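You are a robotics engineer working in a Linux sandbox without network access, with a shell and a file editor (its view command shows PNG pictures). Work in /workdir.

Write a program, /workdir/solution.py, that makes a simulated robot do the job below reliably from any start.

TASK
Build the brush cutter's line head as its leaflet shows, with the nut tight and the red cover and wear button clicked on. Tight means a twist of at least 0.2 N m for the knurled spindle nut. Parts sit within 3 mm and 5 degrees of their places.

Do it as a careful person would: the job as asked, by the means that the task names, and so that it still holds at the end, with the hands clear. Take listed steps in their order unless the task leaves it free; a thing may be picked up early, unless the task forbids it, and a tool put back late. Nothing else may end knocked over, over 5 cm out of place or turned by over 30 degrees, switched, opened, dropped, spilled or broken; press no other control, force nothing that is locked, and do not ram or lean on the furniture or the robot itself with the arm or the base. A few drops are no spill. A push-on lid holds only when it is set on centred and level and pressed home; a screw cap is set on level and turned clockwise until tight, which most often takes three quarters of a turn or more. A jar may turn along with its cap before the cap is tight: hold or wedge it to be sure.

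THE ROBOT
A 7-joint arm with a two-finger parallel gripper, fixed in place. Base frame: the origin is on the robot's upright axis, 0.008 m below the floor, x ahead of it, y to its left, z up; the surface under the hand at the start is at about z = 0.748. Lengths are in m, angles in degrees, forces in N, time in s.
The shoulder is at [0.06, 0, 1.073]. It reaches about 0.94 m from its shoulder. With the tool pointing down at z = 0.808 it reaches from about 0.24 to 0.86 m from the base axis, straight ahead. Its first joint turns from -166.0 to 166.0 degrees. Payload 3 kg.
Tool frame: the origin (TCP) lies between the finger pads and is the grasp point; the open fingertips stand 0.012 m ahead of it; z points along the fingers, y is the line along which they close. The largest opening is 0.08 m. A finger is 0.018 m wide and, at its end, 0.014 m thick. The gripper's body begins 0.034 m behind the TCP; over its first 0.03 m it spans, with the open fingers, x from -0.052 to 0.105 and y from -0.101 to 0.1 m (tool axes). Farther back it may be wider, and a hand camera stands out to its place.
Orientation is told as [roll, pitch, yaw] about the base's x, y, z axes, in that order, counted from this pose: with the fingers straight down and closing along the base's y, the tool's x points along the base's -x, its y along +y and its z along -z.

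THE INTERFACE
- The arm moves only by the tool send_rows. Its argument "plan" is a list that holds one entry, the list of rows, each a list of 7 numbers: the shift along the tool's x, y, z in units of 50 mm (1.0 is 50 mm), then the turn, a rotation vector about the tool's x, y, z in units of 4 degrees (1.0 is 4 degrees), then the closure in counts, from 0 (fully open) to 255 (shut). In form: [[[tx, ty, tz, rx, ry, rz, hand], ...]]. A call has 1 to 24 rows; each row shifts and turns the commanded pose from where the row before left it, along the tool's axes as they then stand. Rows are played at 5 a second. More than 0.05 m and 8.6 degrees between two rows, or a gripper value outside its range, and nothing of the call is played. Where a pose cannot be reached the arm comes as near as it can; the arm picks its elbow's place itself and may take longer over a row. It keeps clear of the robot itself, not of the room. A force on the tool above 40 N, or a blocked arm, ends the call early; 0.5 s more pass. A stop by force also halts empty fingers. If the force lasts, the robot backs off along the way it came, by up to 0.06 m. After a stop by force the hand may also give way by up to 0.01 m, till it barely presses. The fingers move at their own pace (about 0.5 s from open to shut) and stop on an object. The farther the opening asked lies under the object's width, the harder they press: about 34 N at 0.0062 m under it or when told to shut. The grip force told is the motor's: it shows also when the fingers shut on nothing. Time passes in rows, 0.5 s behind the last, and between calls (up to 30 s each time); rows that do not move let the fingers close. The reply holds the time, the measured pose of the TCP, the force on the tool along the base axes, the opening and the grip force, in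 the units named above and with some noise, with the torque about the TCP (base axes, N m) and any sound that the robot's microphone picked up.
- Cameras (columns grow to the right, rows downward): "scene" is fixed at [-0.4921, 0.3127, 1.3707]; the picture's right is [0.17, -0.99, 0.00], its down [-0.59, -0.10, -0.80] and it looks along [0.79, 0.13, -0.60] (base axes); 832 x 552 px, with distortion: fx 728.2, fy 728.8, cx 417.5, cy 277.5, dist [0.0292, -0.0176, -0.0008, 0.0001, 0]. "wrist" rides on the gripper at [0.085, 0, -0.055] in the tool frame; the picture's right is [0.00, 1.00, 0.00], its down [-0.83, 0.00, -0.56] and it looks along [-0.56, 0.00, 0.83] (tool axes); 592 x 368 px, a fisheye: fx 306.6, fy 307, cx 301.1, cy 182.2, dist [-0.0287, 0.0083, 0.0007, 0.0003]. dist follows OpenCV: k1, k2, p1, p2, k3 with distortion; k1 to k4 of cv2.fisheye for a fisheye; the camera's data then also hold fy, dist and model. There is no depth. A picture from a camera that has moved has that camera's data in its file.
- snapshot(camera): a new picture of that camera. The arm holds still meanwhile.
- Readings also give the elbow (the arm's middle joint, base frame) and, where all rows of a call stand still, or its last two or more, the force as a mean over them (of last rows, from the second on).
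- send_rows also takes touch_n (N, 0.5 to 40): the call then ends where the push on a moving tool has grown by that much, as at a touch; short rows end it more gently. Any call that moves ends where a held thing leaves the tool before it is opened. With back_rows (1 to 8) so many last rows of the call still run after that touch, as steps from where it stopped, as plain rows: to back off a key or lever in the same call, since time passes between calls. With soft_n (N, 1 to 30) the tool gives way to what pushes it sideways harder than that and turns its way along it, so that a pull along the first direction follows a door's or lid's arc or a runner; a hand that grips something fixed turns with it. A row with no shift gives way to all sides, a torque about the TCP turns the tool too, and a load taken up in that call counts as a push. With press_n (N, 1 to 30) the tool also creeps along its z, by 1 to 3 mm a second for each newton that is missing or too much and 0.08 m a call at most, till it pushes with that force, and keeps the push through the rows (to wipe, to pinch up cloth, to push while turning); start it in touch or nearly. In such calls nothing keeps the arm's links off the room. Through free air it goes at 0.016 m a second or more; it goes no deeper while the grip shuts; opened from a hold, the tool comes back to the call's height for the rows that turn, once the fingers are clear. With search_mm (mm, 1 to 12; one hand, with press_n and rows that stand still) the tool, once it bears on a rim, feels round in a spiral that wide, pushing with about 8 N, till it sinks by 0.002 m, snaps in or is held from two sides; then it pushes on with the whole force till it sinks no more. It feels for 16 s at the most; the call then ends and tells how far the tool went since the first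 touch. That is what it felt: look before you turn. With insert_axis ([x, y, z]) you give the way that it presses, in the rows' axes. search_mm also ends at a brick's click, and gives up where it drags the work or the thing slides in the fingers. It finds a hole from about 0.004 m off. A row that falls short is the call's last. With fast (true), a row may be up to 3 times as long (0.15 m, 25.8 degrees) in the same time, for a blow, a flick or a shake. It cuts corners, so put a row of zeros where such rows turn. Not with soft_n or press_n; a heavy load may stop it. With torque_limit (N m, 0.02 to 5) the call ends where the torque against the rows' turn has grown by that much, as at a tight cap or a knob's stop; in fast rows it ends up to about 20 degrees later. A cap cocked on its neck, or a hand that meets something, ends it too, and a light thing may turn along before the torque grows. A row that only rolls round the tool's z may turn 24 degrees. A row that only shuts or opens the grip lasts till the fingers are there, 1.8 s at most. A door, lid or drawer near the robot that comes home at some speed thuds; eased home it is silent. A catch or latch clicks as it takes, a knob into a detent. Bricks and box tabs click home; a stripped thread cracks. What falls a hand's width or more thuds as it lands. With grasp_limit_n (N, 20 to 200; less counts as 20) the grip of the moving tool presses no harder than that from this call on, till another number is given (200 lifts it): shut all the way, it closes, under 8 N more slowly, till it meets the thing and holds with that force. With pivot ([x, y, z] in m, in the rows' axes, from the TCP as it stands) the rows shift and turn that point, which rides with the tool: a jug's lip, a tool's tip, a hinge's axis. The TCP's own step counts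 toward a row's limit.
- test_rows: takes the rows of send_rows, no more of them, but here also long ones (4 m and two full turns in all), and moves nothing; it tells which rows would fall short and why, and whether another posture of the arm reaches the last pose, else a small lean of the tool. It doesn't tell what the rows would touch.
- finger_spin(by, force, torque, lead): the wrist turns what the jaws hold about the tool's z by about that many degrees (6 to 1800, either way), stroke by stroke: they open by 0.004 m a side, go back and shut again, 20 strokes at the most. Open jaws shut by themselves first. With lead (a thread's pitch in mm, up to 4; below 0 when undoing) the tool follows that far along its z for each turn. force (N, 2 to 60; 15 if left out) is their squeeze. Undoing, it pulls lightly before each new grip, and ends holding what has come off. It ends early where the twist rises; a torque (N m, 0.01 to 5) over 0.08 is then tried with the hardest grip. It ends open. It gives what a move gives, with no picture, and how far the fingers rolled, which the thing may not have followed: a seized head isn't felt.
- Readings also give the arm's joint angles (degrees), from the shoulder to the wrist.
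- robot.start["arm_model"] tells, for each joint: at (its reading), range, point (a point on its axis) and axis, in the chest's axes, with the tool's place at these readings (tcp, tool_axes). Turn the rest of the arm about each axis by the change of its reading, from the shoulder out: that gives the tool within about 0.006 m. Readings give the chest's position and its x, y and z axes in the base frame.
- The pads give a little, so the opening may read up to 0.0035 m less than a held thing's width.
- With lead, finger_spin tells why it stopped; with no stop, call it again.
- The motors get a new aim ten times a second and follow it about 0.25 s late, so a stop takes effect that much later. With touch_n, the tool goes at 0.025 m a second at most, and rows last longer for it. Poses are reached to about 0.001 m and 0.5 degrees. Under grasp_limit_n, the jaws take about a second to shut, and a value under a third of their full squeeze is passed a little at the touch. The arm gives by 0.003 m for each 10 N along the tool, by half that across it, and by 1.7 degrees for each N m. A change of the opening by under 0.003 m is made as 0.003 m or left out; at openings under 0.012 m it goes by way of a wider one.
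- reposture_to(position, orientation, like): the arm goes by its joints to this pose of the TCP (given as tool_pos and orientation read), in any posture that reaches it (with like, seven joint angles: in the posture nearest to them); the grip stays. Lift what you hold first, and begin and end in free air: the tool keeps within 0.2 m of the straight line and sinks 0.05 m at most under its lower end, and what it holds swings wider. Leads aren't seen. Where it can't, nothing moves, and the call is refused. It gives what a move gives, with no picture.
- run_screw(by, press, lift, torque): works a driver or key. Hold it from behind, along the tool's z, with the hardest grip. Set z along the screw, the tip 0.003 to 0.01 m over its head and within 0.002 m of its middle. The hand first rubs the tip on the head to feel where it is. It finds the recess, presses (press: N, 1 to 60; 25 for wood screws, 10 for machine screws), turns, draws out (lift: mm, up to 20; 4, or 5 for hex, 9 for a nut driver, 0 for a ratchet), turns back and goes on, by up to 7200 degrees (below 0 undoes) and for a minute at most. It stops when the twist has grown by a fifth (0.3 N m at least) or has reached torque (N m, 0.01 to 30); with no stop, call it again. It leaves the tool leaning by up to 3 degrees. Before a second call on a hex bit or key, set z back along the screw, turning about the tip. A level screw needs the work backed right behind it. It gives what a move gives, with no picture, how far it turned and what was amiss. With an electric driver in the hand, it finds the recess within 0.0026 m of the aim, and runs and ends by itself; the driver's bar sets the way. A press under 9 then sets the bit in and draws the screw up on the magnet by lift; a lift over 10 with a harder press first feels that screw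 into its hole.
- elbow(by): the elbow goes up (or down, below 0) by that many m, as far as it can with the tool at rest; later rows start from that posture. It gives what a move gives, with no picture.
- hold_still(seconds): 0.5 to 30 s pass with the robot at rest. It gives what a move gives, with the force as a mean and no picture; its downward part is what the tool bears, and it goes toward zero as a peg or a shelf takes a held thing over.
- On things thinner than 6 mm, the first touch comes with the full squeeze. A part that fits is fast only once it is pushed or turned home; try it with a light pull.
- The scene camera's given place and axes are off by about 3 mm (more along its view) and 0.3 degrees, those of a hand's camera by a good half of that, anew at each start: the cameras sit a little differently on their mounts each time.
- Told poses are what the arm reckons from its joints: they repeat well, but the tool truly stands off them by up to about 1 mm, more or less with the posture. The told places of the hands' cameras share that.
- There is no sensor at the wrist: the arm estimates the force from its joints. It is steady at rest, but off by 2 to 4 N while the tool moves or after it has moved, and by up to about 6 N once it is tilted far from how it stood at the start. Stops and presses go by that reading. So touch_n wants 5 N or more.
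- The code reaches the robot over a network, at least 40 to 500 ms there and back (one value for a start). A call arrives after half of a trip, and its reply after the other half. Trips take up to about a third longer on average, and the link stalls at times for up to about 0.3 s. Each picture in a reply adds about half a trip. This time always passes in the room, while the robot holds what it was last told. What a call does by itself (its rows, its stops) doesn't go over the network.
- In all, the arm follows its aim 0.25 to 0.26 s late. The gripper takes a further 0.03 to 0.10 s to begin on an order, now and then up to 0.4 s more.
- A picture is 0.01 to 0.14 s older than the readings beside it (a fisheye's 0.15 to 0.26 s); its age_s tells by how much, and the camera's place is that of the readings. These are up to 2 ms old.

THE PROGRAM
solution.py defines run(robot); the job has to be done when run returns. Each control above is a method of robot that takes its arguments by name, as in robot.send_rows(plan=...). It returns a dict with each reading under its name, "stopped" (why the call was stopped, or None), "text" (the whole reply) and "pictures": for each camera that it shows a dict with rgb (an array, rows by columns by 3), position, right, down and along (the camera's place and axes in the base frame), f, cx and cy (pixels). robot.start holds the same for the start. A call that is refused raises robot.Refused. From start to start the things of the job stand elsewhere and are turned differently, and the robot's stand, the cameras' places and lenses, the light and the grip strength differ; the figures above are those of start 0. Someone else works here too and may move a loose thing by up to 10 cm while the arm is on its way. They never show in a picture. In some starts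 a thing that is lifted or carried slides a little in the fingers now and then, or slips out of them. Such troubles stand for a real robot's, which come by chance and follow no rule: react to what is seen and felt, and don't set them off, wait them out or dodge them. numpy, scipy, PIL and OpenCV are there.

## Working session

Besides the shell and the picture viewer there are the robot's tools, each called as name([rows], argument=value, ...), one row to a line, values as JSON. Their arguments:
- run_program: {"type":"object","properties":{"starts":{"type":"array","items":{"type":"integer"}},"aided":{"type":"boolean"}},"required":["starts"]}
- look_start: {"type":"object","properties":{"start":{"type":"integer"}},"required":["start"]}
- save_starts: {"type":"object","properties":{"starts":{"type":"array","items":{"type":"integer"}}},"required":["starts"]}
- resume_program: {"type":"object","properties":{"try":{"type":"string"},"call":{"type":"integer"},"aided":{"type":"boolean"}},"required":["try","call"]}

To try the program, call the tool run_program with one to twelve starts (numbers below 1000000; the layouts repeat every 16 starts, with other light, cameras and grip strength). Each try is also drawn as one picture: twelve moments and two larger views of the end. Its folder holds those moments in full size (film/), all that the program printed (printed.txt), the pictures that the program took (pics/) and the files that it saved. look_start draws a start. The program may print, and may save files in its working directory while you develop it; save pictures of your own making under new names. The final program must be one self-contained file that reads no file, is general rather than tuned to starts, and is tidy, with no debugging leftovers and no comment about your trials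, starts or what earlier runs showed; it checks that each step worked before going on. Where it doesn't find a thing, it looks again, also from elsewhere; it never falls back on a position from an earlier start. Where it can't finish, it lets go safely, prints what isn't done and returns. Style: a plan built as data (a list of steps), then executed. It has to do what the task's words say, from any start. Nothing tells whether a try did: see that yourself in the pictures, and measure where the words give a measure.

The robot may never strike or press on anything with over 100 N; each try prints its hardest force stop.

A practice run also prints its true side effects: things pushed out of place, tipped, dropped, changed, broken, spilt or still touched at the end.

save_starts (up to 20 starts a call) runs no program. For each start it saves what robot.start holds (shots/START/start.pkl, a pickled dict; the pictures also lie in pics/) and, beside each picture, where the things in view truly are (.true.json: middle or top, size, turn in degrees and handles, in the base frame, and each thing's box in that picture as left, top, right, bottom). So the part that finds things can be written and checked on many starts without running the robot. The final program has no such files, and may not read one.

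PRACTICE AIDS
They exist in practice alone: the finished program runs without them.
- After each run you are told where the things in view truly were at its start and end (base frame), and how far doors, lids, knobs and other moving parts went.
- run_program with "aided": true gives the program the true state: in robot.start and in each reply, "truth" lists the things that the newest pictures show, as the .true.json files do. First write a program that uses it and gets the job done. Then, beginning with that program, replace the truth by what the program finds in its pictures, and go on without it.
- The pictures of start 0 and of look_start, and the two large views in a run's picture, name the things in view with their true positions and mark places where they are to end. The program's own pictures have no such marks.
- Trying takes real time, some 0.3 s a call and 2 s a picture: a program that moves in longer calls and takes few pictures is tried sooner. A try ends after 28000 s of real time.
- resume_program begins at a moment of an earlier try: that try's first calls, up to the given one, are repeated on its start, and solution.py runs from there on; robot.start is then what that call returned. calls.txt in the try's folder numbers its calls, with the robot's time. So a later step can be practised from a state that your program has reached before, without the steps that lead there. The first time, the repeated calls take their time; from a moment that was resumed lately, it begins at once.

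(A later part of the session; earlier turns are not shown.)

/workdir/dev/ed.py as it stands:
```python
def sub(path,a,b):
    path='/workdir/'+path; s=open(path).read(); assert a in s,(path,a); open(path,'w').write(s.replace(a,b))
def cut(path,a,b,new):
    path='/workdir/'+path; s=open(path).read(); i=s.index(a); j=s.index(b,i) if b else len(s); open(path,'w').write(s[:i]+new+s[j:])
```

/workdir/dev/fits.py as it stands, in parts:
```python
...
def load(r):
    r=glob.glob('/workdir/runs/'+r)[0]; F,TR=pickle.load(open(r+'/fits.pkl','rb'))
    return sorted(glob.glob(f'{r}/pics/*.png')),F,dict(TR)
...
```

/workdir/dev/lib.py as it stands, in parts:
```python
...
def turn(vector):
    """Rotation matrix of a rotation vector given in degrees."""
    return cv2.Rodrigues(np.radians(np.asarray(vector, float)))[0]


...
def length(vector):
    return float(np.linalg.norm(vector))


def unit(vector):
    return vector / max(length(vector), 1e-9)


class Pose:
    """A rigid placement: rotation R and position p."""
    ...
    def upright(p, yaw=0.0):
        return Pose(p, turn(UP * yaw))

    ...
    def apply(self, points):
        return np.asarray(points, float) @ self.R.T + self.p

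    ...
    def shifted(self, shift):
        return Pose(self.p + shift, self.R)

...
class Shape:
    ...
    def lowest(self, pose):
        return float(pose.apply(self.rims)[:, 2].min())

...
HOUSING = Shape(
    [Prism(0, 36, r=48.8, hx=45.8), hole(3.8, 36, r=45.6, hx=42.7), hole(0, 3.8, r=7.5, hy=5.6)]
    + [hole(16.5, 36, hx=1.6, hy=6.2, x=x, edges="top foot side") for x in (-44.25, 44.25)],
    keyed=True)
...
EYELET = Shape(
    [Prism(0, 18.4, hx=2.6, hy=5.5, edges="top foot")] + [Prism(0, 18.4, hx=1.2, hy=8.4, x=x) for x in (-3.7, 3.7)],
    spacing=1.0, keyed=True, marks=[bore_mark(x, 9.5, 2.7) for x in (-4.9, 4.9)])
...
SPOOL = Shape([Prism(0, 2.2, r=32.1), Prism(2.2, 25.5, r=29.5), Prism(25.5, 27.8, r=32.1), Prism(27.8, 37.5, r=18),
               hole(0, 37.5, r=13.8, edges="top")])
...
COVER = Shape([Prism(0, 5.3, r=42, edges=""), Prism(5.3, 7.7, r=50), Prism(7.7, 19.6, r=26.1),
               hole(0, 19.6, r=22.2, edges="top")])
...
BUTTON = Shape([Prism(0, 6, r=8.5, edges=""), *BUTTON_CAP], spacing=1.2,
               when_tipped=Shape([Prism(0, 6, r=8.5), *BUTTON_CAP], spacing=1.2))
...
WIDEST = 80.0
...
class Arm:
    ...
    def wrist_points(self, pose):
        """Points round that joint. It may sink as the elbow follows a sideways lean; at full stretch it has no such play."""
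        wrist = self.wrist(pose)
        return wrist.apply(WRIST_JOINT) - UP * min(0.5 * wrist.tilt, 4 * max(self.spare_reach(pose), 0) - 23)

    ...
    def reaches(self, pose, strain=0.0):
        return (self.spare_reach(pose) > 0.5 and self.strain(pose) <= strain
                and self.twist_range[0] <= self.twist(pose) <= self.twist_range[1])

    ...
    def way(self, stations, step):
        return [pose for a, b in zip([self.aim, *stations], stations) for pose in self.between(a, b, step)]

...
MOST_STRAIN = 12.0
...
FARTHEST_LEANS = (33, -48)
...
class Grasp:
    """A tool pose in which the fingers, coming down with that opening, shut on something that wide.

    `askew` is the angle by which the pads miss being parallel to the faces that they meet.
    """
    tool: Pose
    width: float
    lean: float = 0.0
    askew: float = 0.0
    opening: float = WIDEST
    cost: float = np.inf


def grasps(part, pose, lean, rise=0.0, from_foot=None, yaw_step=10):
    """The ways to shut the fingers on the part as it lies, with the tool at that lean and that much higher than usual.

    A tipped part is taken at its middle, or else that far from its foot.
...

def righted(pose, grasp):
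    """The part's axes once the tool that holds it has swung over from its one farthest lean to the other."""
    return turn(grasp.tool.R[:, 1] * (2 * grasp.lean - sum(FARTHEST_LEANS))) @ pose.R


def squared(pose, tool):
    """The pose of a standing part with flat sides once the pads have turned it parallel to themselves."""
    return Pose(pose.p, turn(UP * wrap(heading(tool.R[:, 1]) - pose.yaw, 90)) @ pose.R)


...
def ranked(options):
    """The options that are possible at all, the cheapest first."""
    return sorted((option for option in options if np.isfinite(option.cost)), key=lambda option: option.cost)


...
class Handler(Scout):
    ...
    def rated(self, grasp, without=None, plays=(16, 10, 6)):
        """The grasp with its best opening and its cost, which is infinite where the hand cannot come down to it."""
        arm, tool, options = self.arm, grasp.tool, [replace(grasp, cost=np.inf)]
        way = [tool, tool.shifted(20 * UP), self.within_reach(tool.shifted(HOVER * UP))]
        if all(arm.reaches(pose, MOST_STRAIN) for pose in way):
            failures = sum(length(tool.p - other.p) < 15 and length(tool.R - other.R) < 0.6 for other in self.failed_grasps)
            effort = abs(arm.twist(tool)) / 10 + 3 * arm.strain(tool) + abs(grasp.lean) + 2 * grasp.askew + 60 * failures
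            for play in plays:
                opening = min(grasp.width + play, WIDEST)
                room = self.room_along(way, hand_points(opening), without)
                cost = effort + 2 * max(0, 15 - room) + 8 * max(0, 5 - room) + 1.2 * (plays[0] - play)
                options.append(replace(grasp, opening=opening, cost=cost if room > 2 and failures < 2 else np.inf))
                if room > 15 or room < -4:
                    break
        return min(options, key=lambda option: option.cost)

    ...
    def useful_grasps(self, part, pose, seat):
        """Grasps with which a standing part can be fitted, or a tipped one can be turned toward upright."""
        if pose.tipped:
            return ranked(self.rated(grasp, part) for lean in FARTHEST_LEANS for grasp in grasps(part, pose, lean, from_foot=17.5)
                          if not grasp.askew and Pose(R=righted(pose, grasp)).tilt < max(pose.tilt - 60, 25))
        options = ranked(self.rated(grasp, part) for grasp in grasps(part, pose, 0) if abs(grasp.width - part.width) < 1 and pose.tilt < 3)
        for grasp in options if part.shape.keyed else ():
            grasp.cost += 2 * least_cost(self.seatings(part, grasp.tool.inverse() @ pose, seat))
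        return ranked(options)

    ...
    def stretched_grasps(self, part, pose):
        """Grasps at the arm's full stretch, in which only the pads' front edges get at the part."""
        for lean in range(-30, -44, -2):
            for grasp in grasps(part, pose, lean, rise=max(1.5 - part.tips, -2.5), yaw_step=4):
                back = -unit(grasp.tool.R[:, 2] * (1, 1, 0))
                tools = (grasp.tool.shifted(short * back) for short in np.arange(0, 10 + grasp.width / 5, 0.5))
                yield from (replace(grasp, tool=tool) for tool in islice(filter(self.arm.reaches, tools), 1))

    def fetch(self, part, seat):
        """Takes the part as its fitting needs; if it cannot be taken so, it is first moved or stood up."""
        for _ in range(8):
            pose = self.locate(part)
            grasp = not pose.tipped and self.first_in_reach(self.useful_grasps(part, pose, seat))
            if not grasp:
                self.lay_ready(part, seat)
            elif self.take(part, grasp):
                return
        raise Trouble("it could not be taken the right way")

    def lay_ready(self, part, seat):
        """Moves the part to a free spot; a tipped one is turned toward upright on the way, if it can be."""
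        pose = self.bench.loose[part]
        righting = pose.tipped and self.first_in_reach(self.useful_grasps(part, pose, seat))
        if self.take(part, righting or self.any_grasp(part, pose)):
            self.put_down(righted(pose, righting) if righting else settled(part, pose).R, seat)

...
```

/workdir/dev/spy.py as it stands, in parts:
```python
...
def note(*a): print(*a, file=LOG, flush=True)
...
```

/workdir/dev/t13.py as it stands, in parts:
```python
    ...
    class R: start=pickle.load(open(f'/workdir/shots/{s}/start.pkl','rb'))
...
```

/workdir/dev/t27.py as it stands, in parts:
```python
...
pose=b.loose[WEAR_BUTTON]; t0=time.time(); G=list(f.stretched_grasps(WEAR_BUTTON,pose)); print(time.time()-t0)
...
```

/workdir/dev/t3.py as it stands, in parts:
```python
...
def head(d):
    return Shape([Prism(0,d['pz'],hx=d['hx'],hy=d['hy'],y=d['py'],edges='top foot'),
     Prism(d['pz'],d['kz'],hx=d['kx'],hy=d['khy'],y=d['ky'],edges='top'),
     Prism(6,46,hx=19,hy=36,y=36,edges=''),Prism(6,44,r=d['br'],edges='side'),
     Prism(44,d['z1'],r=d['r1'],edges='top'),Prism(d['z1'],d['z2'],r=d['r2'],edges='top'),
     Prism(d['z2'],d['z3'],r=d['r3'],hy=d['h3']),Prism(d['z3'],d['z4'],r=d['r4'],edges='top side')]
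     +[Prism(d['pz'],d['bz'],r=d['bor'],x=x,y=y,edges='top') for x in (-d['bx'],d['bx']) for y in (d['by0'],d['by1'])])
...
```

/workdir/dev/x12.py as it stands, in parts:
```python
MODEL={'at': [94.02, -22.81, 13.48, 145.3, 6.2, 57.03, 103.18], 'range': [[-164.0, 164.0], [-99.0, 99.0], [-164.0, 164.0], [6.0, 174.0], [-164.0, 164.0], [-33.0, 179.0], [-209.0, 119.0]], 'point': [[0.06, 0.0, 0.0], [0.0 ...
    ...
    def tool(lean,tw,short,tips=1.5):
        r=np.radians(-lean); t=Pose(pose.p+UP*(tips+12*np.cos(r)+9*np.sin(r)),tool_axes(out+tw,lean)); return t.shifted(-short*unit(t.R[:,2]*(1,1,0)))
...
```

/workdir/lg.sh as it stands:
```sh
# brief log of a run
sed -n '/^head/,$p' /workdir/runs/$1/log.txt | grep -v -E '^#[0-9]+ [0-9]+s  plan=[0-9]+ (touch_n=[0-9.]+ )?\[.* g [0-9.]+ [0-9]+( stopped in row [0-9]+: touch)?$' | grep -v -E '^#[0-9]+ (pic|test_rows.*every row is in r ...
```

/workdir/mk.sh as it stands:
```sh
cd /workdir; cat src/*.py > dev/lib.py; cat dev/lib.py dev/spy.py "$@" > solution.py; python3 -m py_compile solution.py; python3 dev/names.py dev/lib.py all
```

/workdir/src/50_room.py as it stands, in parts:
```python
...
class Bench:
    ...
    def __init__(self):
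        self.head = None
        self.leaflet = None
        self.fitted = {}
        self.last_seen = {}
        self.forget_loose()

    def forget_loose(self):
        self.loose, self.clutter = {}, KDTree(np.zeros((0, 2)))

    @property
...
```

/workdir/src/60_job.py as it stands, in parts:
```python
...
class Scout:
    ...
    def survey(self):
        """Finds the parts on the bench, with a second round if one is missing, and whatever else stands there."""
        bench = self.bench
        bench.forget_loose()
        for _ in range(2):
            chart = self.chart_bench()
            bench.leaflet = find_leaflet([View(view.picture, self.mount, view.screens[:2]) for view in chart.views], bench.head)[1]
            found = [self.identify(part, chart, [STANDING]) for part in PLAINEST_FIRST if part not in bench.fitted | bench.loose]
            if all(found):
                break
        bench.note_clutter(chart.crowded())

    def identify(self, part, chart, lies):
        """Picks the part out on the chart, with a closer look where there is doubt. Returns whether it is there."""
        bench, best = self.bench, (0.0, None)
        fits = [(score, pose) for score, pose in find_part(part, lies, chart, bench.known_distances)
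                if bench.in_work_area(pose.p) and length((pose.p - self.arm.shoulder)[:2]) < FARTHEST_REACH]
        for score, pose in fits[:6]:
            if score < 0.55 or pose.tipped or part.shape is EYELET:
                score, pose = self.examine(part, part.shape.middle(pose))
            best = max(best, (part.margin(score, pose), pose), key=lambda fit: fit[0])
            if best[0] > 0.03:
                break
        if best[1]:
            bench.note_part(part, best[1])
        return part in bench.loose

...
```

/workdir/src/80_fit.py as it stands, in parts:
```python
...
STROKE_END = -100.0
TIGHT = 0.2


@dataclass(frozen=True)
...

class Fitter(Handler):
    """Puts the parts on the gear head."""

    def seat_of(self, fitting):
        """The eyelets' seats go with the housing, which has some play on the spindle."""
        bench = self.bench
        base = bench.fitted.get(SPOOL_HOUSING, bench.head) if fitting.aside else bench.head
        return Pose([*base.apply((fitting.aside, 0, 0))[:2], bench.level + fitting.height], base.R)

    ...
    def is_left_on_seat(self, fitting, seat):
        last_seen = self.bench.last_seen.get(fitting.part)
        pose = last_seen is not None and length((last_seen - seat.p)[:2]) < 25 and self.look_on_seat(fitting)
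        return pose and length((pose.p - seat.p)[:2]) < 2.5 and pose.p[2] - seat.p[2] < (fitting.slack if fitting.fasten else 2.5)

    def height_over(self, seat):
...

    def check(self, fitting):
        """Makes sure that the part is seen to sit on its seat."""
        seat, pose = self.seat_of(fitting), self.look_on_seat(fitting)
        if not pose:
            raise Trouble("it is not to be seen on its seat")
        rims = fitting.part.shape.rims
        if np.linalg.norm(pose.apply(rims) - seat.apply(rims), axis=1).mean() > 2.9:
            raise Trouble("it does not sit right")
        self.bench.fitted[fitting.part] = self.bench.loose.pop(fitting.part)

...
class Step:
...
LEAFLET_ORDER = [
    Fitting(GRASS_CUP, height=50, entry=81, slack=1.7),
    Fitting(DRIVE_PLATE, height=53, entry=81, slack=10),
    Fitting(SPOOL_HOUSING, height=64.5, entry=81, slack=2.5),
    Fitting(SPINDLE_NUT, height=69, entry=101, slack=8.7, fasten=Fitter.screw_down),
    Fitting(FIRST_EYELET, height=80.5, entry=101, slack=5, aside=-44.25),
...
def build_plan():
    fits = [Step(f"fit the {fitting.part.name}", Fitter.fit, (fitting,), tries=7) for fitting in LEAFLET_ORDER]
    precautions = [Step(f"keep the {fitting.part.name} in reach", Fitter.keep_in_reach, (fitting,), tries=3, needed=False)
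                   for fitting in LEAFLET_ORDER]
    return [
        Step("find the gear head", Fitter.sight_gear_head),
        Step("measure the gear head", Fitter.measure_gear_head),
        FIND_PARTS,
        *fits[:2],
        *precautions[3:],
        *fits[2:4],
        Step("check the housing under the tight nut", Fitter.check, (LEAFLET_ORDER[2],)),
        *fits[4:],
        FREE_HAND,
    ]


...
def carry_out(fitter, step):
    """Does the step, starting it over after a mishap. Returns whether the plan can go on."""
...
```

```bash
cd /workdir/dev && cat > e1.py <<'E'
from ed import *
H='src/70_hand.py'
sub(H,'''    `askew` is the angle by which the pads miss being parallel to the faces that they meet.
    """''','''    `askew` is the angle by which the pads miss being parallel to the faces that they meet, and `short` is
    how far their middle stays behind the thing's.
    """''')
sub(H,'''    askew: float = 0.0
    opening: float = WIDEST
    cost: float = np.inf
''','''    askew: float = 0.0
    short: float = 0.0
    opening: float = WIDEST
    cost: float = np.inf

    def drawn_back(self, short):
        return replace(self, tool=self.tool.shifted(-short * unit(self.tool.R[:, 2] * (1, 1, 0))), short=short)
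''')
cut(H,'def righted(','def squared(','''def righted(part, pose, grasp):
    """The part's axes once the tool that holds it has swung over to lean the other way.

    An upturned button needs the widest swing, since it stays on its edge only if it is set down nearly plumb.
    """
    swing = 87 if is_upturned_button(part, pose) else np.ptp(FARTHEST_LEANS)
    return turn(grasp.tool.R[:, 1] * np.sign(grasp.lean) * swing) @ pose.R


def is_upturned_button(part, pose):
    return part.shape is BUTTON and pose.tilt > 165


def righting_grasps(part, pose):
    """Grasps from which one swing turns a tipped part a good deal toward upright."""
    return [grasp.drawn_back(4 * is_upturned_button(part, pose)) for lean in FARTHEST_LEANS for grasp in grasps(part, pose, lean, from_foot=17.5)
            if not grasp.askew and Pose(R=righted(part, pose, grasp)).tilt < max(pose.tilt - 60, 25)]


''')
sub(H,'''            return ranked(self.rated(grasp, part) for lean in FARTHEST_LEANS for grasp in grasps(part, pose, lean, from_foot=17.5)
                          if not grasp.askew and Pose(R=righted(pose, grasp)).tilt < max(pose.tilt - 60, 25))
''','''            return ranked(self.rated(grasp, part) for grasp in righting_grasps(part, pose))
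''')
sub(H,'righted(pose, righting)','righted(part, pose, righting)')
sub(H,'''        if all(arm.reaches(pose, MOST_STRAIN) for pose in way):''','''        if all(arm.reaches(pose, MOST_STRAIN) for pose in way) and arm.wrist_points(tool)[:, 2].min() > self.bench.level + 10:''')
sub(H,'2 * grasp.askew + 60 * failures','2 * grasp.askew + 5 * grasp.short + 60 * failures')
cut(H,'            for grasp in grasps(part, pose, lean, rise=max(1.5','    def fetch(','''            for grasp in grasps(part, pose, lean, rise=-1 if pose.tipped else max(0.5 - part.tips, -3.5), yaw_step=3):
                options = map(grasp.drawn_back, np.arange(0, 10 + grasp.width / 5, 0.5))
                yield from islice((option for option in options if self.arm.reaches(option.tool)), 1)

''')
sub('src/60_job.py','if score < 0.55 or pose.tipped or part.shape is EYELET:','if score < 0.55 or pose.tipped or part.shape is EYELET or part in bench.last_seen:')
E
python3 e1.py; cd ..; sh mk.sh dev/x7.py; cd dev; python3 t27.py
```

```text
unused local seat in press_home
30 [[0.384, 0.84, 0.757]]
110 [[0.384, 0.84, 0.757]]
126 [[0.384, 0.84, 0.754]]
158 [[0.384, 0.84, 0.755]]
222 [[0.384, 0.84, 0.755]]
[262.46 709.59 749.5 ] 4.5707331742302015
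2.921802520751953
-36 tw 168 short 16.5 cost 154 hand 15.4 [-19.   -73.86 -70.  ] [ 28.48 107.47  60.96] knuckle 5.9 [-10.64  -7.98  82.91]
-36 tw 171 short 16.0 cost 152 hand 14.7 [-19.  -80.9 -70. ] [ 23.78 106.5   60.96] knuckle 5.5 [-9.81 -8.03 83.33]
-36 tw 174 short 15.0 cost 144 hand 11.6 [-19.  -80.9 -50. ] [ 31.33 111.75  44.78] knuckle 7.5 [-8.67 -7.18 87.21]
-36 tw 177 short 15.0 cost 143 hand 7.9 [-19.   -87.93 -50.  ] [ 25.74 109.88  44.78] knuckle 8.7 [-7.88 -6.78 88.75]
-36 tw 180 short 15.0 cost 171 hand 2.8 [-19.   -87.93 -50.  ] [ 26.43 104.35  44.78] knuckle 11.4 [-6.82 -6.04 91.72]
-36 tw 183 short 15.0 cost inf hand -0.4 [-19.   -94.97 -50.  ] [ 20.91 101.57  44.78] knuckle 15.6 [-11.5  -16.48  90.3 ]
-36 tw 186 short 15.0 cost inf hand -2.2 [ -19. -102.  -50.] [15.42 98.17 44.78] knuckle 18.6 [-10.09 -14.99  95.99]
-36 tw 189 short 16.0 cost inf hand -2.2 [ -19. -102.  -50.] [16.45 91.16 44.78] knuckle 20.7 [ -8.45 -14.26  99.19]
-36 tw 192 short 16.5 cost inf hand -4.3 [ -16. -102.  -35.] [20.65 95.62 34.41] knuckle 25.5 [  5.02 -19.33 102.95]
-38 tw 162 short 16.5 cost 173 hand 14.5 [-52. -16. -46.] [60.81 69.17 19.73] knuckle 3.3 [-10.11   1.46  82.88]
-38 tw 165 short 15.5 cost inf hand 15.5 [-19.   -66.83 -70.  ] [ 32.93 107.89  58.96] knuckle 1.8 [-8.57  0.7  82.14]
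-38 tw 168 short 14.5 cost 176 hand 13.8 [-19.   -73.86 -70.  ] [ 28.75 107.83  58.96] knuckle 2.7 [-7.2   0.53 83.11]
-38 tw 171 short 13.5 cost 147 hand 13.1 [-19.   -73.86 -70.  ] [ 30.11 103.29  58.96] knuckle 5.3 [-5.91  0.93 85.75]
-38 tw 174 short 13.0 cost 143 hand 12.0 [-19.  -80.9 -70. ] [ 25.41 102.11  58.96] knuckle 4.8 [-8.58 -9.54 79.76]
-38 tw 177 short 13.0 cost 150 hand 8.8 [-19.   -87.93 -50.  ] [ 26.22 110.76  43.2 ] knuckle 4.3 [-8.28 -8.83 81.62]
-38 tw 180 short 13.0 cost 153 hand 3.8 [-19.   -87.93 -50.  ] [ 26.86 105.26  43.2 ] knuckle 5.4 [-7.66 -7.76 84.94]
-38 tw 183 short 13.0 cost inf hand 0.5 [-19.   -94.97 -50.  ] [ 21.3 102.5  43.2] knuckle 9.3 [-6.63 -6.41 89.66]
-38 tw 186 short 13.0 cost inf hand -2.9 [ -19. -102.  -50.] [15.75 99.11 43.2 ] knuckle 14.6 [  6.33 -10.93  94.22]
-38 tw 189 short 13.5 cost inf hand -3.8 [ -19. -102.  -50.] [16.88 92.6  43.2 ] knuckle 17.9 [-10.24 -14.5   95.43]
-38 tw 192 short 14.5 cost inf hand -4.0 [ -16. -102.  -35.] [20.97 96.94 33.22] knuckle 20.8 [  2.81 -19.79  97.42]
-40 tw 159 short 16.5 cost inf hand 11.5 [-52. -16. -46.] [58.16 72.87 17.29] knuckle -1.0 [ 1.03 -4.52 79.38]
-40 tw 162 short 14.5 cost inf hand 12.8 [-52. -16. -46.] [62.12 70.55 17.29] knuckle -0.4 [ 3.39 -5.4  79.98]
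-40 tw 165 short 13.5 cost inf hand 14.3 [-19.   -66.83 -70.  ] [ 33.27 108.28  56.89] knuckle -0.7 [-7.   -2.22 75.02]
-40 tw 168 short 12.5 cost inf hand 12.4 [-19.   -73.86 -70.  ] [ 29.07 108.24  56.89] knuckle -1.6 [-6.02 -2.2  76.22]
-40 tw 171 short 12.0 cost inf hand 11.2 [-19.   -73.86 -70.  ] [ 30.12 103.3   56.89] knuckle -2.2 [-5.46 -1.99 77.22]
-40 tw 174 short 11.5 cost inf hand 9.9 [-19.  -80.9 -70. ] [ 25.42 102.13  56.89] knuckle -0.6 [-4.89 -1.25 79.84]
-40 tw 177 short 11.0 cost inf hand 9.8 [-19.   -87.93 -50.  ] [ 26.73 111.69  41.56] knuckle 3.6 [-4.19 -0.04 84.02]
-40 tw 180 short 11.0 cost 138 hand 4.8 [-19.   -87.93 -50.  ] [ 27.32 106.22  41.56] knuckle 4.5 [-8.41 -9.27 79.39]
-40 tw 183 short 11.0 cost inf hand 1.5 [-19.   -94.97 -50.  ] [ 21.71 103.48  41.56] knuckle 5.0 [-7.85 -7.53 84.52]
-40 tw 186 short 11.5 cost inf hand -2.4 [-19.   -94.97 -50.  ] [22.57 97.29 41.56] knuckle 8.6 [  4.52 -12.17  87.44]
-40 tw 189 short 12.0 cost inf hand -5.4 [ -19. -102.  -50.] [17.04 93.14 41.56] knuckle 12.9 [  6.04 -10.81  92.51]
-40 tw 192 short 12.5 cost inf hand -5.4 [ -19. -102.  -50.] [18.5  86.7  41.57] knuckle 17.5 [  0.51 -19.86  93.2 ]
-42 tw 156 short 16.5 cost inf hand 8.8 [-52. -16. -46.] [55.76 76.76 14.83] knuckle -2.2 [ 0.82 -5.72 74.66]
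-42 tw 159 short 14.5 cost inf hand 9.5 [-52. -16. -46.] [59.6  74.23 14.83] knuckle 0.2 [ 3.51 -7.38 73.41]
-42 tw 162 short 13.0 cost inf hand 11.4 [-52. -16. -46.] [63.14 71.62 14.83] knuckle -0.1 [-6.17 -4.98 67.56]
-42 tw 165 short 12.0 cost inf hand 13.0 [-19.   -66.83 -70.  ] [ 33.33 108.35  54.74] knuckle -1.0 [-5.34  4.57 77.18]
-42 tw 168 short 11.0 cost inf hand 10.8 [-19.   -73.86 -70.  ] [ 29.12 108.31  54.74] knuckle -1.6 [-3.98  4.57 78.76]
-42 tw 171 short 10.5 cost inf hand 9.4 [-19.   -73.86 -70.  ] [ 30.17 103.38  54.74] knuckle -1.3 [-4.63 -4.84 69.84]
-42 tw 174 short 10.0 cost inf hand 7.8 [-19.  -80.9 -70. ] [ 25.47 102.21  54.74] knuckle -2.0 [-4.63 -3.77 72.79]
-42 tw 177 short 10.0 cost inf hand 7.7 [-19.   -87.93 -70.  ] [ 20.38 100.04  54.74] knuckle -2.6 [-4.73 -2.63 75.44]
-42 tw 180 short 10.0 cost inf hand 4.9 [-19.   -87.93 -50.  ] [ 27.37 106.32  39.88] knuckle -0.8 [-4.48 -1.1  79.61]
-42 tw 183 short 10.0 cost inf hand 1.6 [-19.   -94.97 -50.  ] [ 21.75 103.59  39.88] knuckle 4.1 [ 7.87 -5.21 84.27]
-42 tw 186 short 10.0 cost inf hand -2.2 [-19.   -94.97 -50.  ] [22.78 97.87 39.88] knuckle 4.6 [-8.66 -6.93 83.8 ]
-42 tw 189 short 10.5 cost inf hand -7.1 [ -19. -102.  -50.] [17.22 93.73 39.88] knuckle 8.1 [  3.86 -11.35  87.45]
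-42 tw 192 short 11.0 cost inf hand -6.4 [ -19. -102.  -50.] [18.65 87.3  39.88] knuckle 14.1 [ 6.   -9.65 94.1 ]
```

run_program(starts=[110,126,111,158], aided=true)

```text
start 110: the program ran to its end; ended at 697 s after 415 calls; force stops 0; side effects: none; picture: runs/036_start110/film.png
truly, at the start (base frame, m): grass cup middle [0.313, 0.611, 0.756], turned 76.0 degrees; drive plate middle [0.067, 0.78, 0.756], turned 105.0 degrees; spool housing middle [0.061, 0.635, 0.768], turned -175.0 degrees; line eyelet middle [0.044, 0.547, 0.759], turned -53.0 degrees; line eyelet middle [0.405, 0.723, 0.759], turned -50.0 degrees; bump spring middle [0.184, 0.536, 0.76], turned 98.0 degrees; wound line spool middle [0.41, 0.647, 0.769], turned -77.0 degrees; bump knob middle [0.399, 0.506, 0.764], turned 24.0 degrees; knurled spindle nut middle [0.151, 0.746, 0.761], turned 114.0 degrees; spool cover middle [0.562, 0.668, 0.76], turned 40.0 degrees; wear button middle [0.384, 0.84, 0.757], turned -176.0 degrees
truly, at the end (base frame, m): spool housing middle [0.264, 0.71, 0.833], turned -175.0 degrees; line eyelet middle [0.22, 0.706, 0.84], turned 5.0 degrees; line eyelet middle [0.309, 0.713, 0.84], turned 5.0 degrees; bump knob middle [0.264, 0.711, 0.861], turned 38.0 degrees; spool cover middle [0.264, 0.71, 0.855], turned 64.0 degrees; wear button middle [0.264, 0.711, 0.876], turned -62.0 degrees; line head leaflet middle [0.304, 0.984, 0.882], turned 6.0 degrees
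The line head is built.

start 126: the program ran to its end; ended at 855 s after 413 calls; force stops 0; side effects: none; picture: runs/036_start126/film.png
truly, at the start (base frame, m): grass cup middle [0.313, 0.611, 0.753], turned 76.0 degrees; drive plate middle [0.067, 0.78, 0.753], turned 105.0 degrees; spool housing middle [0.061, 0.635, 0.765], turned -175.0 degrees; line eyelet middle [0.044, 0.547, 0.756], turned -53.0 degrees; line eyelet middle [0.405, 0.723, 0.756], turned -50.0 degrees; bump spring middle [0.184, 0.536, 0.757], turned 98.0 degrees; wound line spool middle [0.41, 0.647, 0.766], turned -77.0 degrees; bump knob middle [0.399, 0.506, 0.761], turned 24.0 degrees; knurled spindle nut middle [0.151, 0.746, 0.758], turned 114.0 degrees; spool cover middle [0.562, 0.668, 0.757], turned 40.0 degrees; wear button middle [0.384, 0.84, 0.754], turned -176.0 degrees
truly, at the end (base frame, m): spool housing middle [0.264, 0.71, 0.83], turned -175.0 degrees; line eyelet middle [0.22, 0.706, 0.837], turned 5.0 degrees; line eyelet middle [0.308, 0.713, 0.837], turned 4.0 degrees; bump knob middle [0.264, 0.711, 0.858], turned 38.0 degrees; spool cover middle [0.264, 0.71, 0.852], turned 64.0 degrees; wear button middle [0.264, 0.711, 0.873], turned -82.0 degrees; line head leaflet middle [0.304, 0.984, 0.879], turned 6.0 degrees
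The line head is built.

start 111: the program ran to its end; ended at 959 s after 482 calls; force stops 1, the hardest at 40 N; side effects: none; picture: runs/036_start111/film.png
truly, at the start (base frame, m): grass cup middle [0.563, 0.302, 0.751], turned -138.0 degrees; drive plate middle [0.487, 0.279, 0.751], turned 126.0 degrees; spool housing middle [0.514, 0.468, 0.763], turned -20.0 degrees; line eyelet middle [0.615, 0.169, 0.755], turned 53.0 degrees; line eyelet middle [0.563, 0.605, 0.755], turned -68.0 degrees; bump spring middle [0.799, 0.151, 0.756], turned -29.0 degrees; wound line spool middle [0.764, 0.253, 0.764], turned 44.0 degrees; bump knob middle [0.462, 0.356, 0.759], turned -122.0 degrees; knurled spindle nut middle [0.329, 0.428, 0.756], turned -21.0 degrees; spool cover middle [0.738, 0.057, 0.755], turned 60.0 degrees; wear button middle [0.593, 0.395, 0.753], turned -72.0 degrees
truly, at the end (base frame, m): spool housing middle [0.654, 0.34, 0.828], turned -48.0 degrees; line eyelet middle [0.625, 0.374, 0.836], turned 131.0 degrees; bump knob middle [0.655, 0.341, 0.856], turned -129.0 degrees; spool cover middle [0.654, 0.34, 0.85], turned 92.0 degrees; wear button middle [0.655, 0.341, 0.873], turned 11.0 degrees; line head leaflet middle [0.827, 0.496, 0.878], turned -39.0 degrees
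Trying to fit the spool housing: it does not sit right.
Trying to fit the spool housing: it does not sit right.
Trying to find the parts: the arm met something on its way.
The line head is built.

start 158: the program ran to its end; ended at 989 s after 484 calls; force stops 0; side effects: none; picture: runs/036_start158/film.png
truly, at the start (base frame, m): grass cup middle [0.313, 0.611, 0.753], turned 76.0 degrees; drive plate middle [0.067, 0.78, 0.753], turned 105.0 degrees; spool housing middle [0.061, 0.635, 0.765], turned -175.0 degrees; line eyelet middle [0.044, 0.547, 0.757], turned -53.0 degrees; line eyelet middle [0.405, 0.723, 0.757], turned -50.0 degrees; bump spring middle [0.184, 0.536, 0.758], turned 98.0 degrees; wound line spool middle [0.41, 0.647, 0.766], turned -77.0 degrees; bump knob middle [0.399, 0.506, 0.761], turned 24.0 degrees; knurled spindle nut middle [0.151, 0.746, 0.758], turned 114.0 degrees; spool cover middle [0.562, 0.668, 0.757], turned 40.0 degrees; wear button middle [0.384, 0.84, 0.755], turned -176.0 degrees
truly, at the end (base frame, m): grass cup middle [0.264, 0.71, 0.803], turned 81.0 degrees; spool housing middle [0.264, 0.709, 0.83], turned -175.0 degrees; line eyelet middle [0.22, 0.705, 0.838], turned 6.0 degrees; line eyelet middle [0.308, 0.714, 0.838], turned -174.0 degrees; wound line spool middle [0.264, 0.71, 0.835], turned -32.0 degrees; bump knob middle [0.263, 0.71, 0.858], turned 38.0 degrees; wear button middle [0.116, 0.539, 0.755], turned -56.0 degrees
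Trying to keep the spool cover in reach: the fingers did not get round it.
Trying to keep the spool cover in reach: the fingers did not get round it.
Trying to keep the spool cover in reach: the fingers cannot get at it.
Trying to fit the spool cover: the fingers did not get round it.
Trying to fit the spool cover: the fingers did not get round it.
Trying to fit the spool cover: the fingers cannot get at it.
Trying to fit the spool cover: the fingers cannot get at it.
Trying to fit the spool cover: the fingers cannot get at it.
Trying to fit the spool cover: the fingers cannot get at it.
Trying to fit the spool cover: the fingers cannot get at it.
Not done: fit the spool cover, fit the wear button, take the hand clear.
```

```bash
cd /workdir; sh lg.sh 036_start158 | cut -c1-260 | head -70; grep -c leant runs/036*/log.txt
```

```text
head [263.77 709.73 747.3 ] 4.5 [-0.51  2.22  1.94  0.2   0.15  0.17]
EXAMINE bump spring 17 [ -94. -166.   10.] 0.54 tilt 0
EXAMINE first eyelet 19 [-232. -145.    9.] 0.59 tilt 0
EXAMINE second eyelet 21 [142.   2.   9.] 0.57 tilt 0
TAKE grass cup [  41. -102.   -0.] tilt 0 lean 0 twist 3 w 57 cost 0
  bias 23 0.74 [ 0.3  -0.16 -0.47 -0.   -0.07 -0.  ] true [ 0.5 -0.5  0.1] 0
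  slip 24 0.60 [-0.71 -0.15  0.35  0.   -0.27 -0.  ] true [ 0.  -0.5  0.4] 0
  over 0.2 [0.48 0.01]
INSPECT grass cup 0.77 [ 0.28  0.21 -0.03] 0.0 true (array([ 0.2,  0.3, -0.1]), 0)
TAKE drive plate [-191.   85.   -0.] tilt 0 lean 0 twist -85 w 44 cost 11
  bias 28 1.03 [-0.36  0.06  0.12  0.    0.12  0.  ] true [0.6 0.1 0. ] 0
  slip 29 0.91 [-0.33 -0.05  0.16 -0.   -0.09  0.  ] true [0.2 0.2 0. ] 0
  over 5.0 [0.46 0.26]
INSPECT drive plate 0.95 [-0.38  0.23  0.62] 1.7 true (array([-0.8,  0.3, -0. ]), 0)
TAKE second eyelet [142.   2.   0.] tilt 0 lean 12 twist 67 w 17 cost 24
  bias 33 0.63 [-0.48 -0.01  0.49  0.   -0.03 -0.  ] true [ 0.1  0.  -0.5] 0
TAKE spool cover [294. -65.   0.] tilt 0 lean 12 twist -3 w 53 cost 12
SEARCH spool cover
  UNKNOWN spool cover [331. -15.  10.] tilt 0 pic 37
EXAMINE spool cover 39 [331. -15.  10.] 0.82 tilt 0
TAKE spool cover [332. -14.   0.] tilt 0 lean -40 twist 162 w 53 cost 137
SAY Trying to keep the spool cover in reach: the fingers did not get round it.
TAKE spool cover [332. -15.   0.] tilt 0 lean -40 twist 162 w 53 cost 193
SAY Trying to keep the spool cover in reach: the fingers did not get round it.
EXAMINE spool cover 49 [332. -14.  10.] 0.81 tilt 0
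EXAMINE bump spring 51 [ -94. -166.   10.] 0.54 tilt 0
EXAMINE first eyelet 53 [-232. -145.    9.] 0.59 tilt 0
EXAMINE second eyelet 55 [  59. -159.    9.] 0.59 tilt 0
SAY Trying to keep the spool cover in reach: the fingers cannot get at it.
TAKE wear button [130. 120.  -0.] tilt 0 lean -38 twist 177 w 33 cost 142
  bias 57 1.04 [-0.21 -0.08 -0.51  0.    0.06  0.  ] true [-0.4  0.4 -0.5] 0
TAKE spool housing [-209.  -58.   -0.] tilt 0 lean 0 twist -37 w 4 cost 8
  bias 59 0.75 [-0.44 -0.19  0.71 -0.    0.15 -0.  ] true [ 0.3 -0.6  0.3] 0
  slip 60 0.73 [ 0.07 -0.31  0.17  0.   -0.01  0.  ] true [ 0.1 -0.8  0.5] 0
  over 0.4 [0.47 0.72]
INSPECT spool housing 0.85 [ 0.61 -0.1  -0.25] 1.0 true (array([ 0.2, -0.7,  0.2]), 0)
TAKE spindle nut [-109.   45.   -0.] tilt 0 lean 0 twist -63 w 25 cost 6
  bias 64 0.68 [-0.45  0.16  0.66 -0.   -0.04 -0.  ] true [ 0.9 -0.3 -0.3] 0
  slip 65 0.59 [-0.22  0.22  0.5  -0.    0.    0.  ] true [ 0.6 -0.  -0.5] 0
  over 7.4 [0.04 0.01]
  twist 0.28
INSPECT spindle nut 0.72 [ 0.08 -0.15  0.41] 0.0 true (array([ 0.2, -0.7,  0.3]), 0)
INSPECT spool housing 0.82 [ 0.52 -0.05  0.13] 0.8 true (array([ 0.2, -0.7,  0.2]), 0)
TAKE first eyelet [-232. -145.    0.] tilt 0 lean 0 twist -56 w 10 cost 9
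  bias 71 0.75 [ 0.5  -0.07 -0.5  -0.   -0.01  0.  ] true [ 0.3  0.2 -0.5] 0
  slip 72 0.64 [-0.51  0.08  0.17  0.    0.03 -0.  ] true [-0.1  0.  -1. ] 0
  over 0.4 [-0.09 -0.07]
INSPECT first eyelet 0.72 [0.03 0.04 0.78] -0.2 true (array([-0.3, -0.6,  1. ]), 0)
TAKE second eyelet [  60. -159.    0.] tilt 0 lean 0 twist 40 w 10 cost 9
  bias 76 0.61 [ 0.67  0.18 -0.35 -0.    0.01  0.  ] true [ 0.5 -0.2 -0.5] 0
  slip 77 0.61 [-0.3  -0.36 -0.06  0.   -0.1   0.  ] true [ 0.2  0.3 -0.3] 0
  over 0.5 [-0.04  0.3 ]
INSPECT second eyelet 0.68 [0.04 0.09 0.87] 0.5 true (array([-0.3,  0.2,  1. ]), 0)
TAKE bump spring [ -93. -166.    0.] tilt 0 lean 0 twist 3 w 22 cost 0
  bias 81 0.43 [-0.41 -0.21  0.82  0.   -0.04 -0.  ] true [ 1.  -0.2 -0.6] 0
  slip 82 0.50 [ 0.4  0.4 -0.6 -0.  -0.   0. ] true [ 1.1  0.2 -0.5] 0
  over 0.8 [-0.3  0.3]
INSPECT bump spring 0.79 [-0.67 -0.35  1.39] -0.0 true (array([-0.8, -0.7,  0.6]), 0)
TAKE line spool [140. -74.  -0.] tilt 0 lean 0 twist -32 w 36 cost 3
  bias 86 0.67 [-0.05  0.06  0.33 -0.    0.05  0.  ] true [-0.1 -0.1  0. ] 0
  slip 87 0.69 [ 0.02 -0.14 -0.06 -0.    0.14  0.  ] true [0.1 0.3 0.2] 0
  over -0.2 [0.48 0.7 ]
INSPECT line spool 0.83 [0.13 0.71 0.31] 0.0 true (array([ 0.2,  0.3, -0.1]), 0)
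TAKE bump knob [ 118. -214.   -0.] tilt 0 lean 0 twist 4 w 42 cost 0
  bias 91 0.67 [-0.69  0.18  0.3  -0.    0.2   0.  ] true [0.6 0.1 0.3] 0
  slip 92 0.69 [-0.    0.15  0.32  0.   -0.02 -0.  ] true [ 0.5 -0.3 -0. ] 0
  over -0.1 [-0.1   0.94]
INSPECT bump knob 0.72 [-0.48  0.95  0.68] 0.0 true (array([-0.8,  0.3, -0.3]), 0)
TAKE spool cover [333. -13.   0.] tilt 0 lean -42 twist 156 w 53 cost 138
SAY Trying to fit the spool cover: the fingers did not get round it.
runs/036_start110/log.txt:0
runs/036_start111/log.txt:0
runs/036_start126/log.txt:0
runs/036_start158/log.txt:0
```

```bash
cd /workdir; sh lg.sh 036_start111 | cut -c1-300 | head -70
```

```text
head [654.49 340.91 745.3 ] -47.1 [-1.46 -0.28 -1.59  0.    0.02  0.01]
EXAMINE bump spring 17 [237. -23.  10.] 0.64 tilt 0
EXAMINE first eyelet 19 [ 100. -146.    9.] 0.58 tilt 0
EXAMINE second eyelet 21 [-255.  112.    9.] 0.61 tilt 0
TAKE grass cup [-33. -94.  -0.] tilt 0 lean 0 twist -1 w 57 cost 0
SEARCH grass cup
  UNKNOWN grass cup [  42. -121.    6.] tilt 0 pic 25
EXAMINE grass cup 27 [  42. -121.    6.] 0.76 tilt 0
TAKE grass cup [  42. -121.    0.] tilt 0 lean 0 twist 37 w 57 cost 4
  bias 29 0.75 [ 0.64 -0.26 -0.55  0.   -0.43  0.  ] true [ 0.8 -0.7  0.1] 0
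  slip 30 0.61 [-0.06  0.55 -0.03 -0.    0.18 -0.  ] true [ 0.5 -0.6  0.2] 0
  over 0.6 [-0.11  0.51]
INSPECT grass cup 0.74 [ 0.22 -0.12 -0.42] -0.1 true (array([-0.4, -0.3, -0.1]), 0)
TAKE drive plate [ -69. -165.   -0.] tilt 0 lean 0 twist 20 w 44 cost 9
  bias 34 0.99 [-0.33  0.23 -0.41 -0.    0.14 -0.  ] true [ 0.   0.1 -0. ] 0
  slip 35 0.92 [ 0.03 -1.07 -0.3   0.   -0.24 -0.  ] true [-0.  -1.  -1.1] 0
  over 12.7 [-0.03 -0.12]
  over 13.2 [-0.32  0.19]
  over 4.3 [ 0.2  -0.43]
INSPECT drive plate 0.92 [-0.18 -0.95  0.51] -0.2 true (array([ 0.3, -1. ,  0. ]), 0)
TAKE wear button [-81.  -8.  -0.] tilt 0 lean 12 twist -87 w 33 cost 26
  bias 39 0.73 [-0.31 -0.12 -0.23  0.   -0.08 -0.  ] true [-0.4 -0.4 -0.1] 0
TAKE spool housing [-188.  -17.   -0.] tilt 0 lean 0 twist -16 w 4 cost 7
  bias 41 0.78 [-0.54  0.29  0.04  0.    0.14 -0.  ] true [-0.2 -0.1  0.3] 0
  slip 42 0.78 [-0.22  0.11  0.39 -0.    0.05  0.  ] true [-0.4 -0.6  0.5] 0
  over 1.7 [-0.14 -0.55]
INSPECT spool housing 0.87 [-0.33 -0.99 -0.05] 3.6 true (array([ 0.3, -1. ,  0.2]), 0)
SAY Trying to fit the spool housing: it does not sit right.
INSPECT spool housing 0.87 [-0.26 -0.79 -0.15] 3.5 true (array([ 0.3, -1. ,  0.2]), 0)
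INSPECT spool housing 0.87 [-0.39 -0.74 -0.15] 3.4 true (array([ 0.3, -1. ,  0.2]), 0)
SAY Trying to fit the spool housing: it does not sit right.
EXAMINE wear button 56 [-239. -119.    7.] 0.79 tilt 0
#170 378s  plan=21 [620.4, 281.0, 848.7] [0.3, 0.3, 26.9] F [-0.2, -0.1, 0.2] Tz 0.03 g 80.0 0 stopped in row 12: the force on the tool passed its limit at 40 N
SAY Trying to find the parts: the arm met something on its way.
INSPECT spool housing 0.86 [ 0.15 -0.16 -0.11] -0.8 true (array([ 0.3, -1. ,  0.2]), 0)
INSPECT spool housing 0.86 [-0.1  -0.23 -0.08] -0.8 true (array([ 0.3, -1. ,  0.2]), 0)
TAKE spindle nut [-285. -180.   -0.] tilt 0 lean 0 twist 2 w 25 cost 0
  bias 62 0.68 [-0.49 -0.1   0.19  0.    0.04  0.  ] true [-0.1  0.3 -0.3] 0
  slip 63 0.56 [ 0.5   0.19  0.26 -0.   -0.13 -0.  ] true [ 0.5  0.  -0. ] 0
  over 7.3 [-0.07  0.34]
  twist 0.33
INSPECT spindle nut 0.73 [ 0.05 -0.65 -0.28] 0.0 true (array([ 0.3, -1. ,  0.3]), 0)
INSPECT spool housing 0.89 [ 0.05 -0.28  0.1 ] -1.1 true (array([ 0.3, -1. ,  0.2]), 0)
SEARCH first eyelet
EXAMINE first eyelet 75 [ 100. -146.    9.] 0.60 tilt 0
TAKE first eyelet [  99. -146.    0.] tilt 0 lean 0 twist -50 w 10 cost 7
  bias 77 0.66 [ 0.    0.02 -0.26  0.   -0.02  0.  ] true [ 0.3 -0.2 -0.5] 0
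  slip 78 0.63 [-0.23  0.34  0.44 -0.   -0.05 -0.  ] true [ 0.2 -0.   0.4] 0
  over 0.5 [-0.42  0.22]
INSPECT first eyelet 0.73 [-0.24  0.24  0.18] -0.4 true (array([-0.1,  0.3,  1. ]), 0)
SEARCH second eyelet
EXAMINE second eyelet 88 [-255.  112.    9.] 0.60 tilt 0
TAKE second eyelet [-256.  112.   -0.] tilt 0 lean 0 twist -30 w 10 cost 12
  bias 90 0.60 [-0.33 -0.05  0.35 -0.   -0.03  0.  ] true [ 0.3 -0.5 -0.5] 0
  slip 91 0.62 [-0.16  0.21 -0.22  0.   -0.06 -0.  ] true [ 0.4 -0.4  0.5] 0
  over 0.7 [0.11 0.7 ]
INSPECT second eyelet 0.69 [ 0.49  0.73 -0.65] -1.7 true (array([-0.1,  0.4,  1. ]), 0)
SEARCH bump spring
EXAMINE bump spring 101 [237. -23.  10.] 0.66 tilt 0
TAKE bump spring [237. -22.   0.] tilt 0 lean 0 twist -2 w 22 cost 1
  bias 103 0.56 [-0.69 -0.13  0.41  0.    0.11 -0.  ] true [ 0.5 -0.2 -0.6] 0
  slip 104 0.46 [ 0.09 -0.04  0.   -0.   -0.05  0.  ] true [ 0.1 -0.2 -0.5] 0
  over 0.7 [-0.41  0.09]
INSPECT bump spring 0.80 [-0.26  0.07  0.64] 0.0 true (array([-0.4, -0.3,  0.6]), 0)
TAKE line spool [139.  20.  -0.] tilt 0 lean 0 twist -10 w 36 cost 1
  bias 108 0.71 [-0.   -0.08 -0.05 -0.   -0.08 -0.  ] true [ 0.  -0.2  0. ] 0
  slip 109 0.70 [ 0.31  0.13 -0.05  0.    0.15  0.  ] true [ 0.2  0.  -0.4] 0
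  over -0.1 [0.   0.06]
INSPECT line spool 0.78 [ 0.1   0.18 -0.03] -0.1 true (array([ 0.3,  0.4, -0.1]), 0)
TAKE bump knob [-142. -132.   -0.] tilt 0 lean 0 twist -1 w 42 cost 0
```

```bash
cd /workdir; sed -n '/TAKE spool housing/,/SAY/p' runs/036_start111/log.txt | cut -c1-200 | head -40; grep -h "INSPECT spool housing" runs/0[23]*/log.txt | sed 's/.*\] \(-*[0-9.]*\) true.*/\1/' | sort -n | tr '\n' ' '
```

```text
TAKE spool housing [-188.  -17.   -0.] tilt 0 lean 0 twist -16 w 4 cost 7
#122 277s  plan=7 [534.2, 425.2, 828.4] [-0.2, -0.1, 25.4] F [0.5, 0.8, 0.6] Tz -0.07 g 20.6 0
#123 pic 40
#124 279s  plan=2 [534.0, 425.4, 801.3] [0.0, 0.2, 24.9] F [0.0, -0.1, 0.8] Tz -0.03 g 20.6 0
#125 282s  plan=10 touch_n=8 [534.0, 425.6, 773.3] [0.0, 0.2, 24.9] F [-0.6, 0.2, 1.1] Tz 0.05 g 20.6 0
#126 283s  plan=1 [533.9, 425.6, 773.5] [0.1, 0.2, 25.0] F [-0.9, 0.2, 1.6] Tz 0.08 g 3.9 37
#127 pic 41
  bias 41 0.78 [-0.54  0.29  0.04  0.    0.14 -0.  ] true [-0.2 -0.1  0.3] 0
#128 286s  plan=5 [533.7, 425.8, 817.8] [-0.1, 0.2, 24.9] F [0.6, -0.3, 0.1] Tz -0.05 g 3.9 36
#129 287s  plan=3 [572.3, 381.9, 817.0] [0.3, 0.1, 4.6] F [0.5, -0.6, -0.7] Tz 0.02 g 3.9 37
#130 290s  plan=10 [653.4, 293.7, 868.7] [0.1, 0.1, -1.8] F [-0.1, -0.5, -0.6] Tz 0.05 g 3.9 37
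#131 pic 42
  slip 42 0.78 [-0.22  0.11  0.39 -0.    0.05  0.  ] true [-0.4 -0.6  0.5] 0
#132 292s  plan=2 [653.4, 293.6, 858.7] [0.0, 0.1, -2.3] F [0.0, 0.0, 0.3] Tz -0.01 g 3.9 37
#133 296s  plan=17 touch_n=6.0 [652.5, 293.6, 839.5] [0.3, 0.1, -2.1] F [-0.2, 0.4, -0.2] Tz -0.04 g 3.9 37 stopped in row 17: touch
  over 1.7 [-0.14 -0.55]
#134 297s  plan=1 [652.6, 293.6, 839.7] [0.3, 0.1, -2.1] F [-0.1, 0.5, 0.7] Tz -0.03 g 10.9 0
#135 299s  plan=4 [653.0, 294.0, 884.7] [0.3, 0.1, -2.1] F [1.1, 0.4, -0.2] Tz -0.18 g 10.9 0
#136 302s  plan=14 [654.6, 342.2, 897.6] [-0.1, 0.0, 74.8] F [-0.6, 1.0, 0.6] Tz -0.04 g 80.0 0
#137 pic 43
#138 307s  plan=15 [655.6, 340.8, 897.0] [0.0, 0.0, -15.3] F [-0.9, -1.0, 1.6] Tz -0.08 g 80.0 0
#139 pic 44
INSPECT spool housing 0.87 [-0.33 -0.99 -0.05] 3.6 true (array([ 0.3, -1. ,  0.2]), 0)
SAY Trying to fit the spool housing: it does not sit right.
-1.7 -1.2 -1.2 -1.1 -0.8 -0.8 -0.8 -0.6 -0.4 -0.4 -0.3 -0.3 -0.2 -0.1 -0.0 -0.0 -0.0 -0.0 0.1 0.1 0.1 0.2 0.2 0.2 0.3 0.3 0.3 0.4 0.4 0.4 0.4 0.4 0.5 0.6 0.6 0.6 0.6 0.6 0.7 0.7 0.7 0.8 0.8 0.8 0.9 1.0 1.0 1.0 1.0 1.1 1.2 1.5 1.5 1.5 2.0 2.4 2.4 2.7 2.7 3.4 3.5 3.6 
```

```bash
cd /workdir/dev && cat > e2.py <<'E'
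from ed import *
H='src/70_hand.py'; F='src/80_fit.py'; R='src/50_room.py'
sub(H,'''        for lean in range(-30, -44, -2):
            for grasp in grasps(part, pose, lean, rise=-1 if pose.tipped else max(0.5 - part.tips, -3.5), yaw_step=3):
''','''        has_brim = part.shape in (SPOOL, COVER)
        for lean in range(-30, -44, -2):
            for grasp in grasps(part, pose, lean, rise=-0.5 if has_brim or pose.tipped else max(0.5 - part.tips, -3.5), yaw_step=3):
''')
sub(R,'''        self.fitted = {}
        self.last_seen = {}
        self.forget_loose()

    def forget_loose(self):
        self.loose, self.clutter = {}, KDTree(np.zeros((0, 2)))
''','''        self.loose, self.fitted, self.last_seen = {}, {}, {}
        self.forget_layout()

    def forget_layout(self):
        """Forgets what lies on the bench top, but not what sits on the gear head."""
        self.loose = {part: pose for part, pose in self.loose.items() if part.shape.lowest(pose) > self.level + 20}
        self.clutter = KDTree(np.zeros((0, 2)))
''')
sub('src/60_job.py','forget_loose','forget_layout')
sub(F,'''        return pose and length((pose.p - seat.p)[:2]) < 2.5 and pose.p[2] - seat.p[2] < (fitting.slack if fitting.fasten else 2.5)
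''','''        return pose and misfit(fitting.part, pose, seat) < (fitting.slack if fitting.fasten else MOST_MISFIT)
''')
sub(F,'''        rims = fitting.part.shape.rims
        if np.linalg.norm(pose.apply(rims) - seat.apply(rims), axis=1).mean() > 2.9:
''','''        if misfit(fitting.part, pose, seat) > most_misfit:
''')
sub(F,'def check(self, fitting):','def check(self, fitting, most_misfit=MOST_MISFIT):')
sub(F,'TIGHT = 0.2\n','TIGHT = 0.2\nMOST_MISFIT = 2.9\n')
sub(F,'''class Fitter(Handler):''','''def misfit(part, pose, seat):
    """How far the part's rims are from their places, on average."""
    return np.linalg.norm(pose.apply(part.shape.rims) - seat.apply(part.shape.rims), axis=1).mean()


class Fitter(Handler):''')
sub(F,'Fitter.check, (LEAFLET_ORDER[2],))','Fitter.check, (LEAFLET_ORDER[2], HOUSING.radius * np.radians(5)))')
E
python3 e2.py; cat > mkres.py <<'E'
# python3 mkres.py RUN NFITTED 'code'  -> dev/xr.py: resume with the state of that run
import sys,re
from util import *
run,n,code=sys.argv[1],int(sys.argv[2]),sys.argv[3]
F,_=pickle.load(open(f'/workdir/runs/{run}/fits.pkl','rb'))
h=[x for x in F if x['shape']=='GEAR_HEAD'][-1]; l=[x for x in F if x['shape']=='LEAFLET'][-1]
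line=next(x for x in open(f'/workdir/runs/{run}/log.txt') if x.startswith('head'))
mount=[float(x) for x in re.findall(r'\[(.*?)\]',line)[1].split()]
model=open('x12.py').readline()
open('xr.py','w').write(model+f'''
def _run(robot):
    robot.start=dict(robot.start,arm_model=MODEL); f=Fitter(robot); b=f.bench; a=f.arm; a.opening=a.gap
    b.head=Pose({h['p'].tolist()},{h['R'].tolist()}); b.leaflet=Pose({l['p'].tolist()},{l['R'].tolist()}); f.mount=np.array({mount})
    note('head')
    for x in LEAFLET_ORDER[:{n}]: b.fitted[x.part]=f.seat_of(x)
    def fit(i): return carry_out(f,Step('fit',Fitter.fit,(LEAFLET_ORDER[i],),tries=3))
'''+''.join('    '+x+'\n' for x in code.split('\n')))
E
python3 mkres.py 035_start111 10 'b.last_seen[WEAR_BUTTON]=b.head.apply((-120,-50,0))
print(fit(10))'; cd ..; sh mk.sh dev/x7.py dev/xr.py
```

```text
unused local seat in press_home
```

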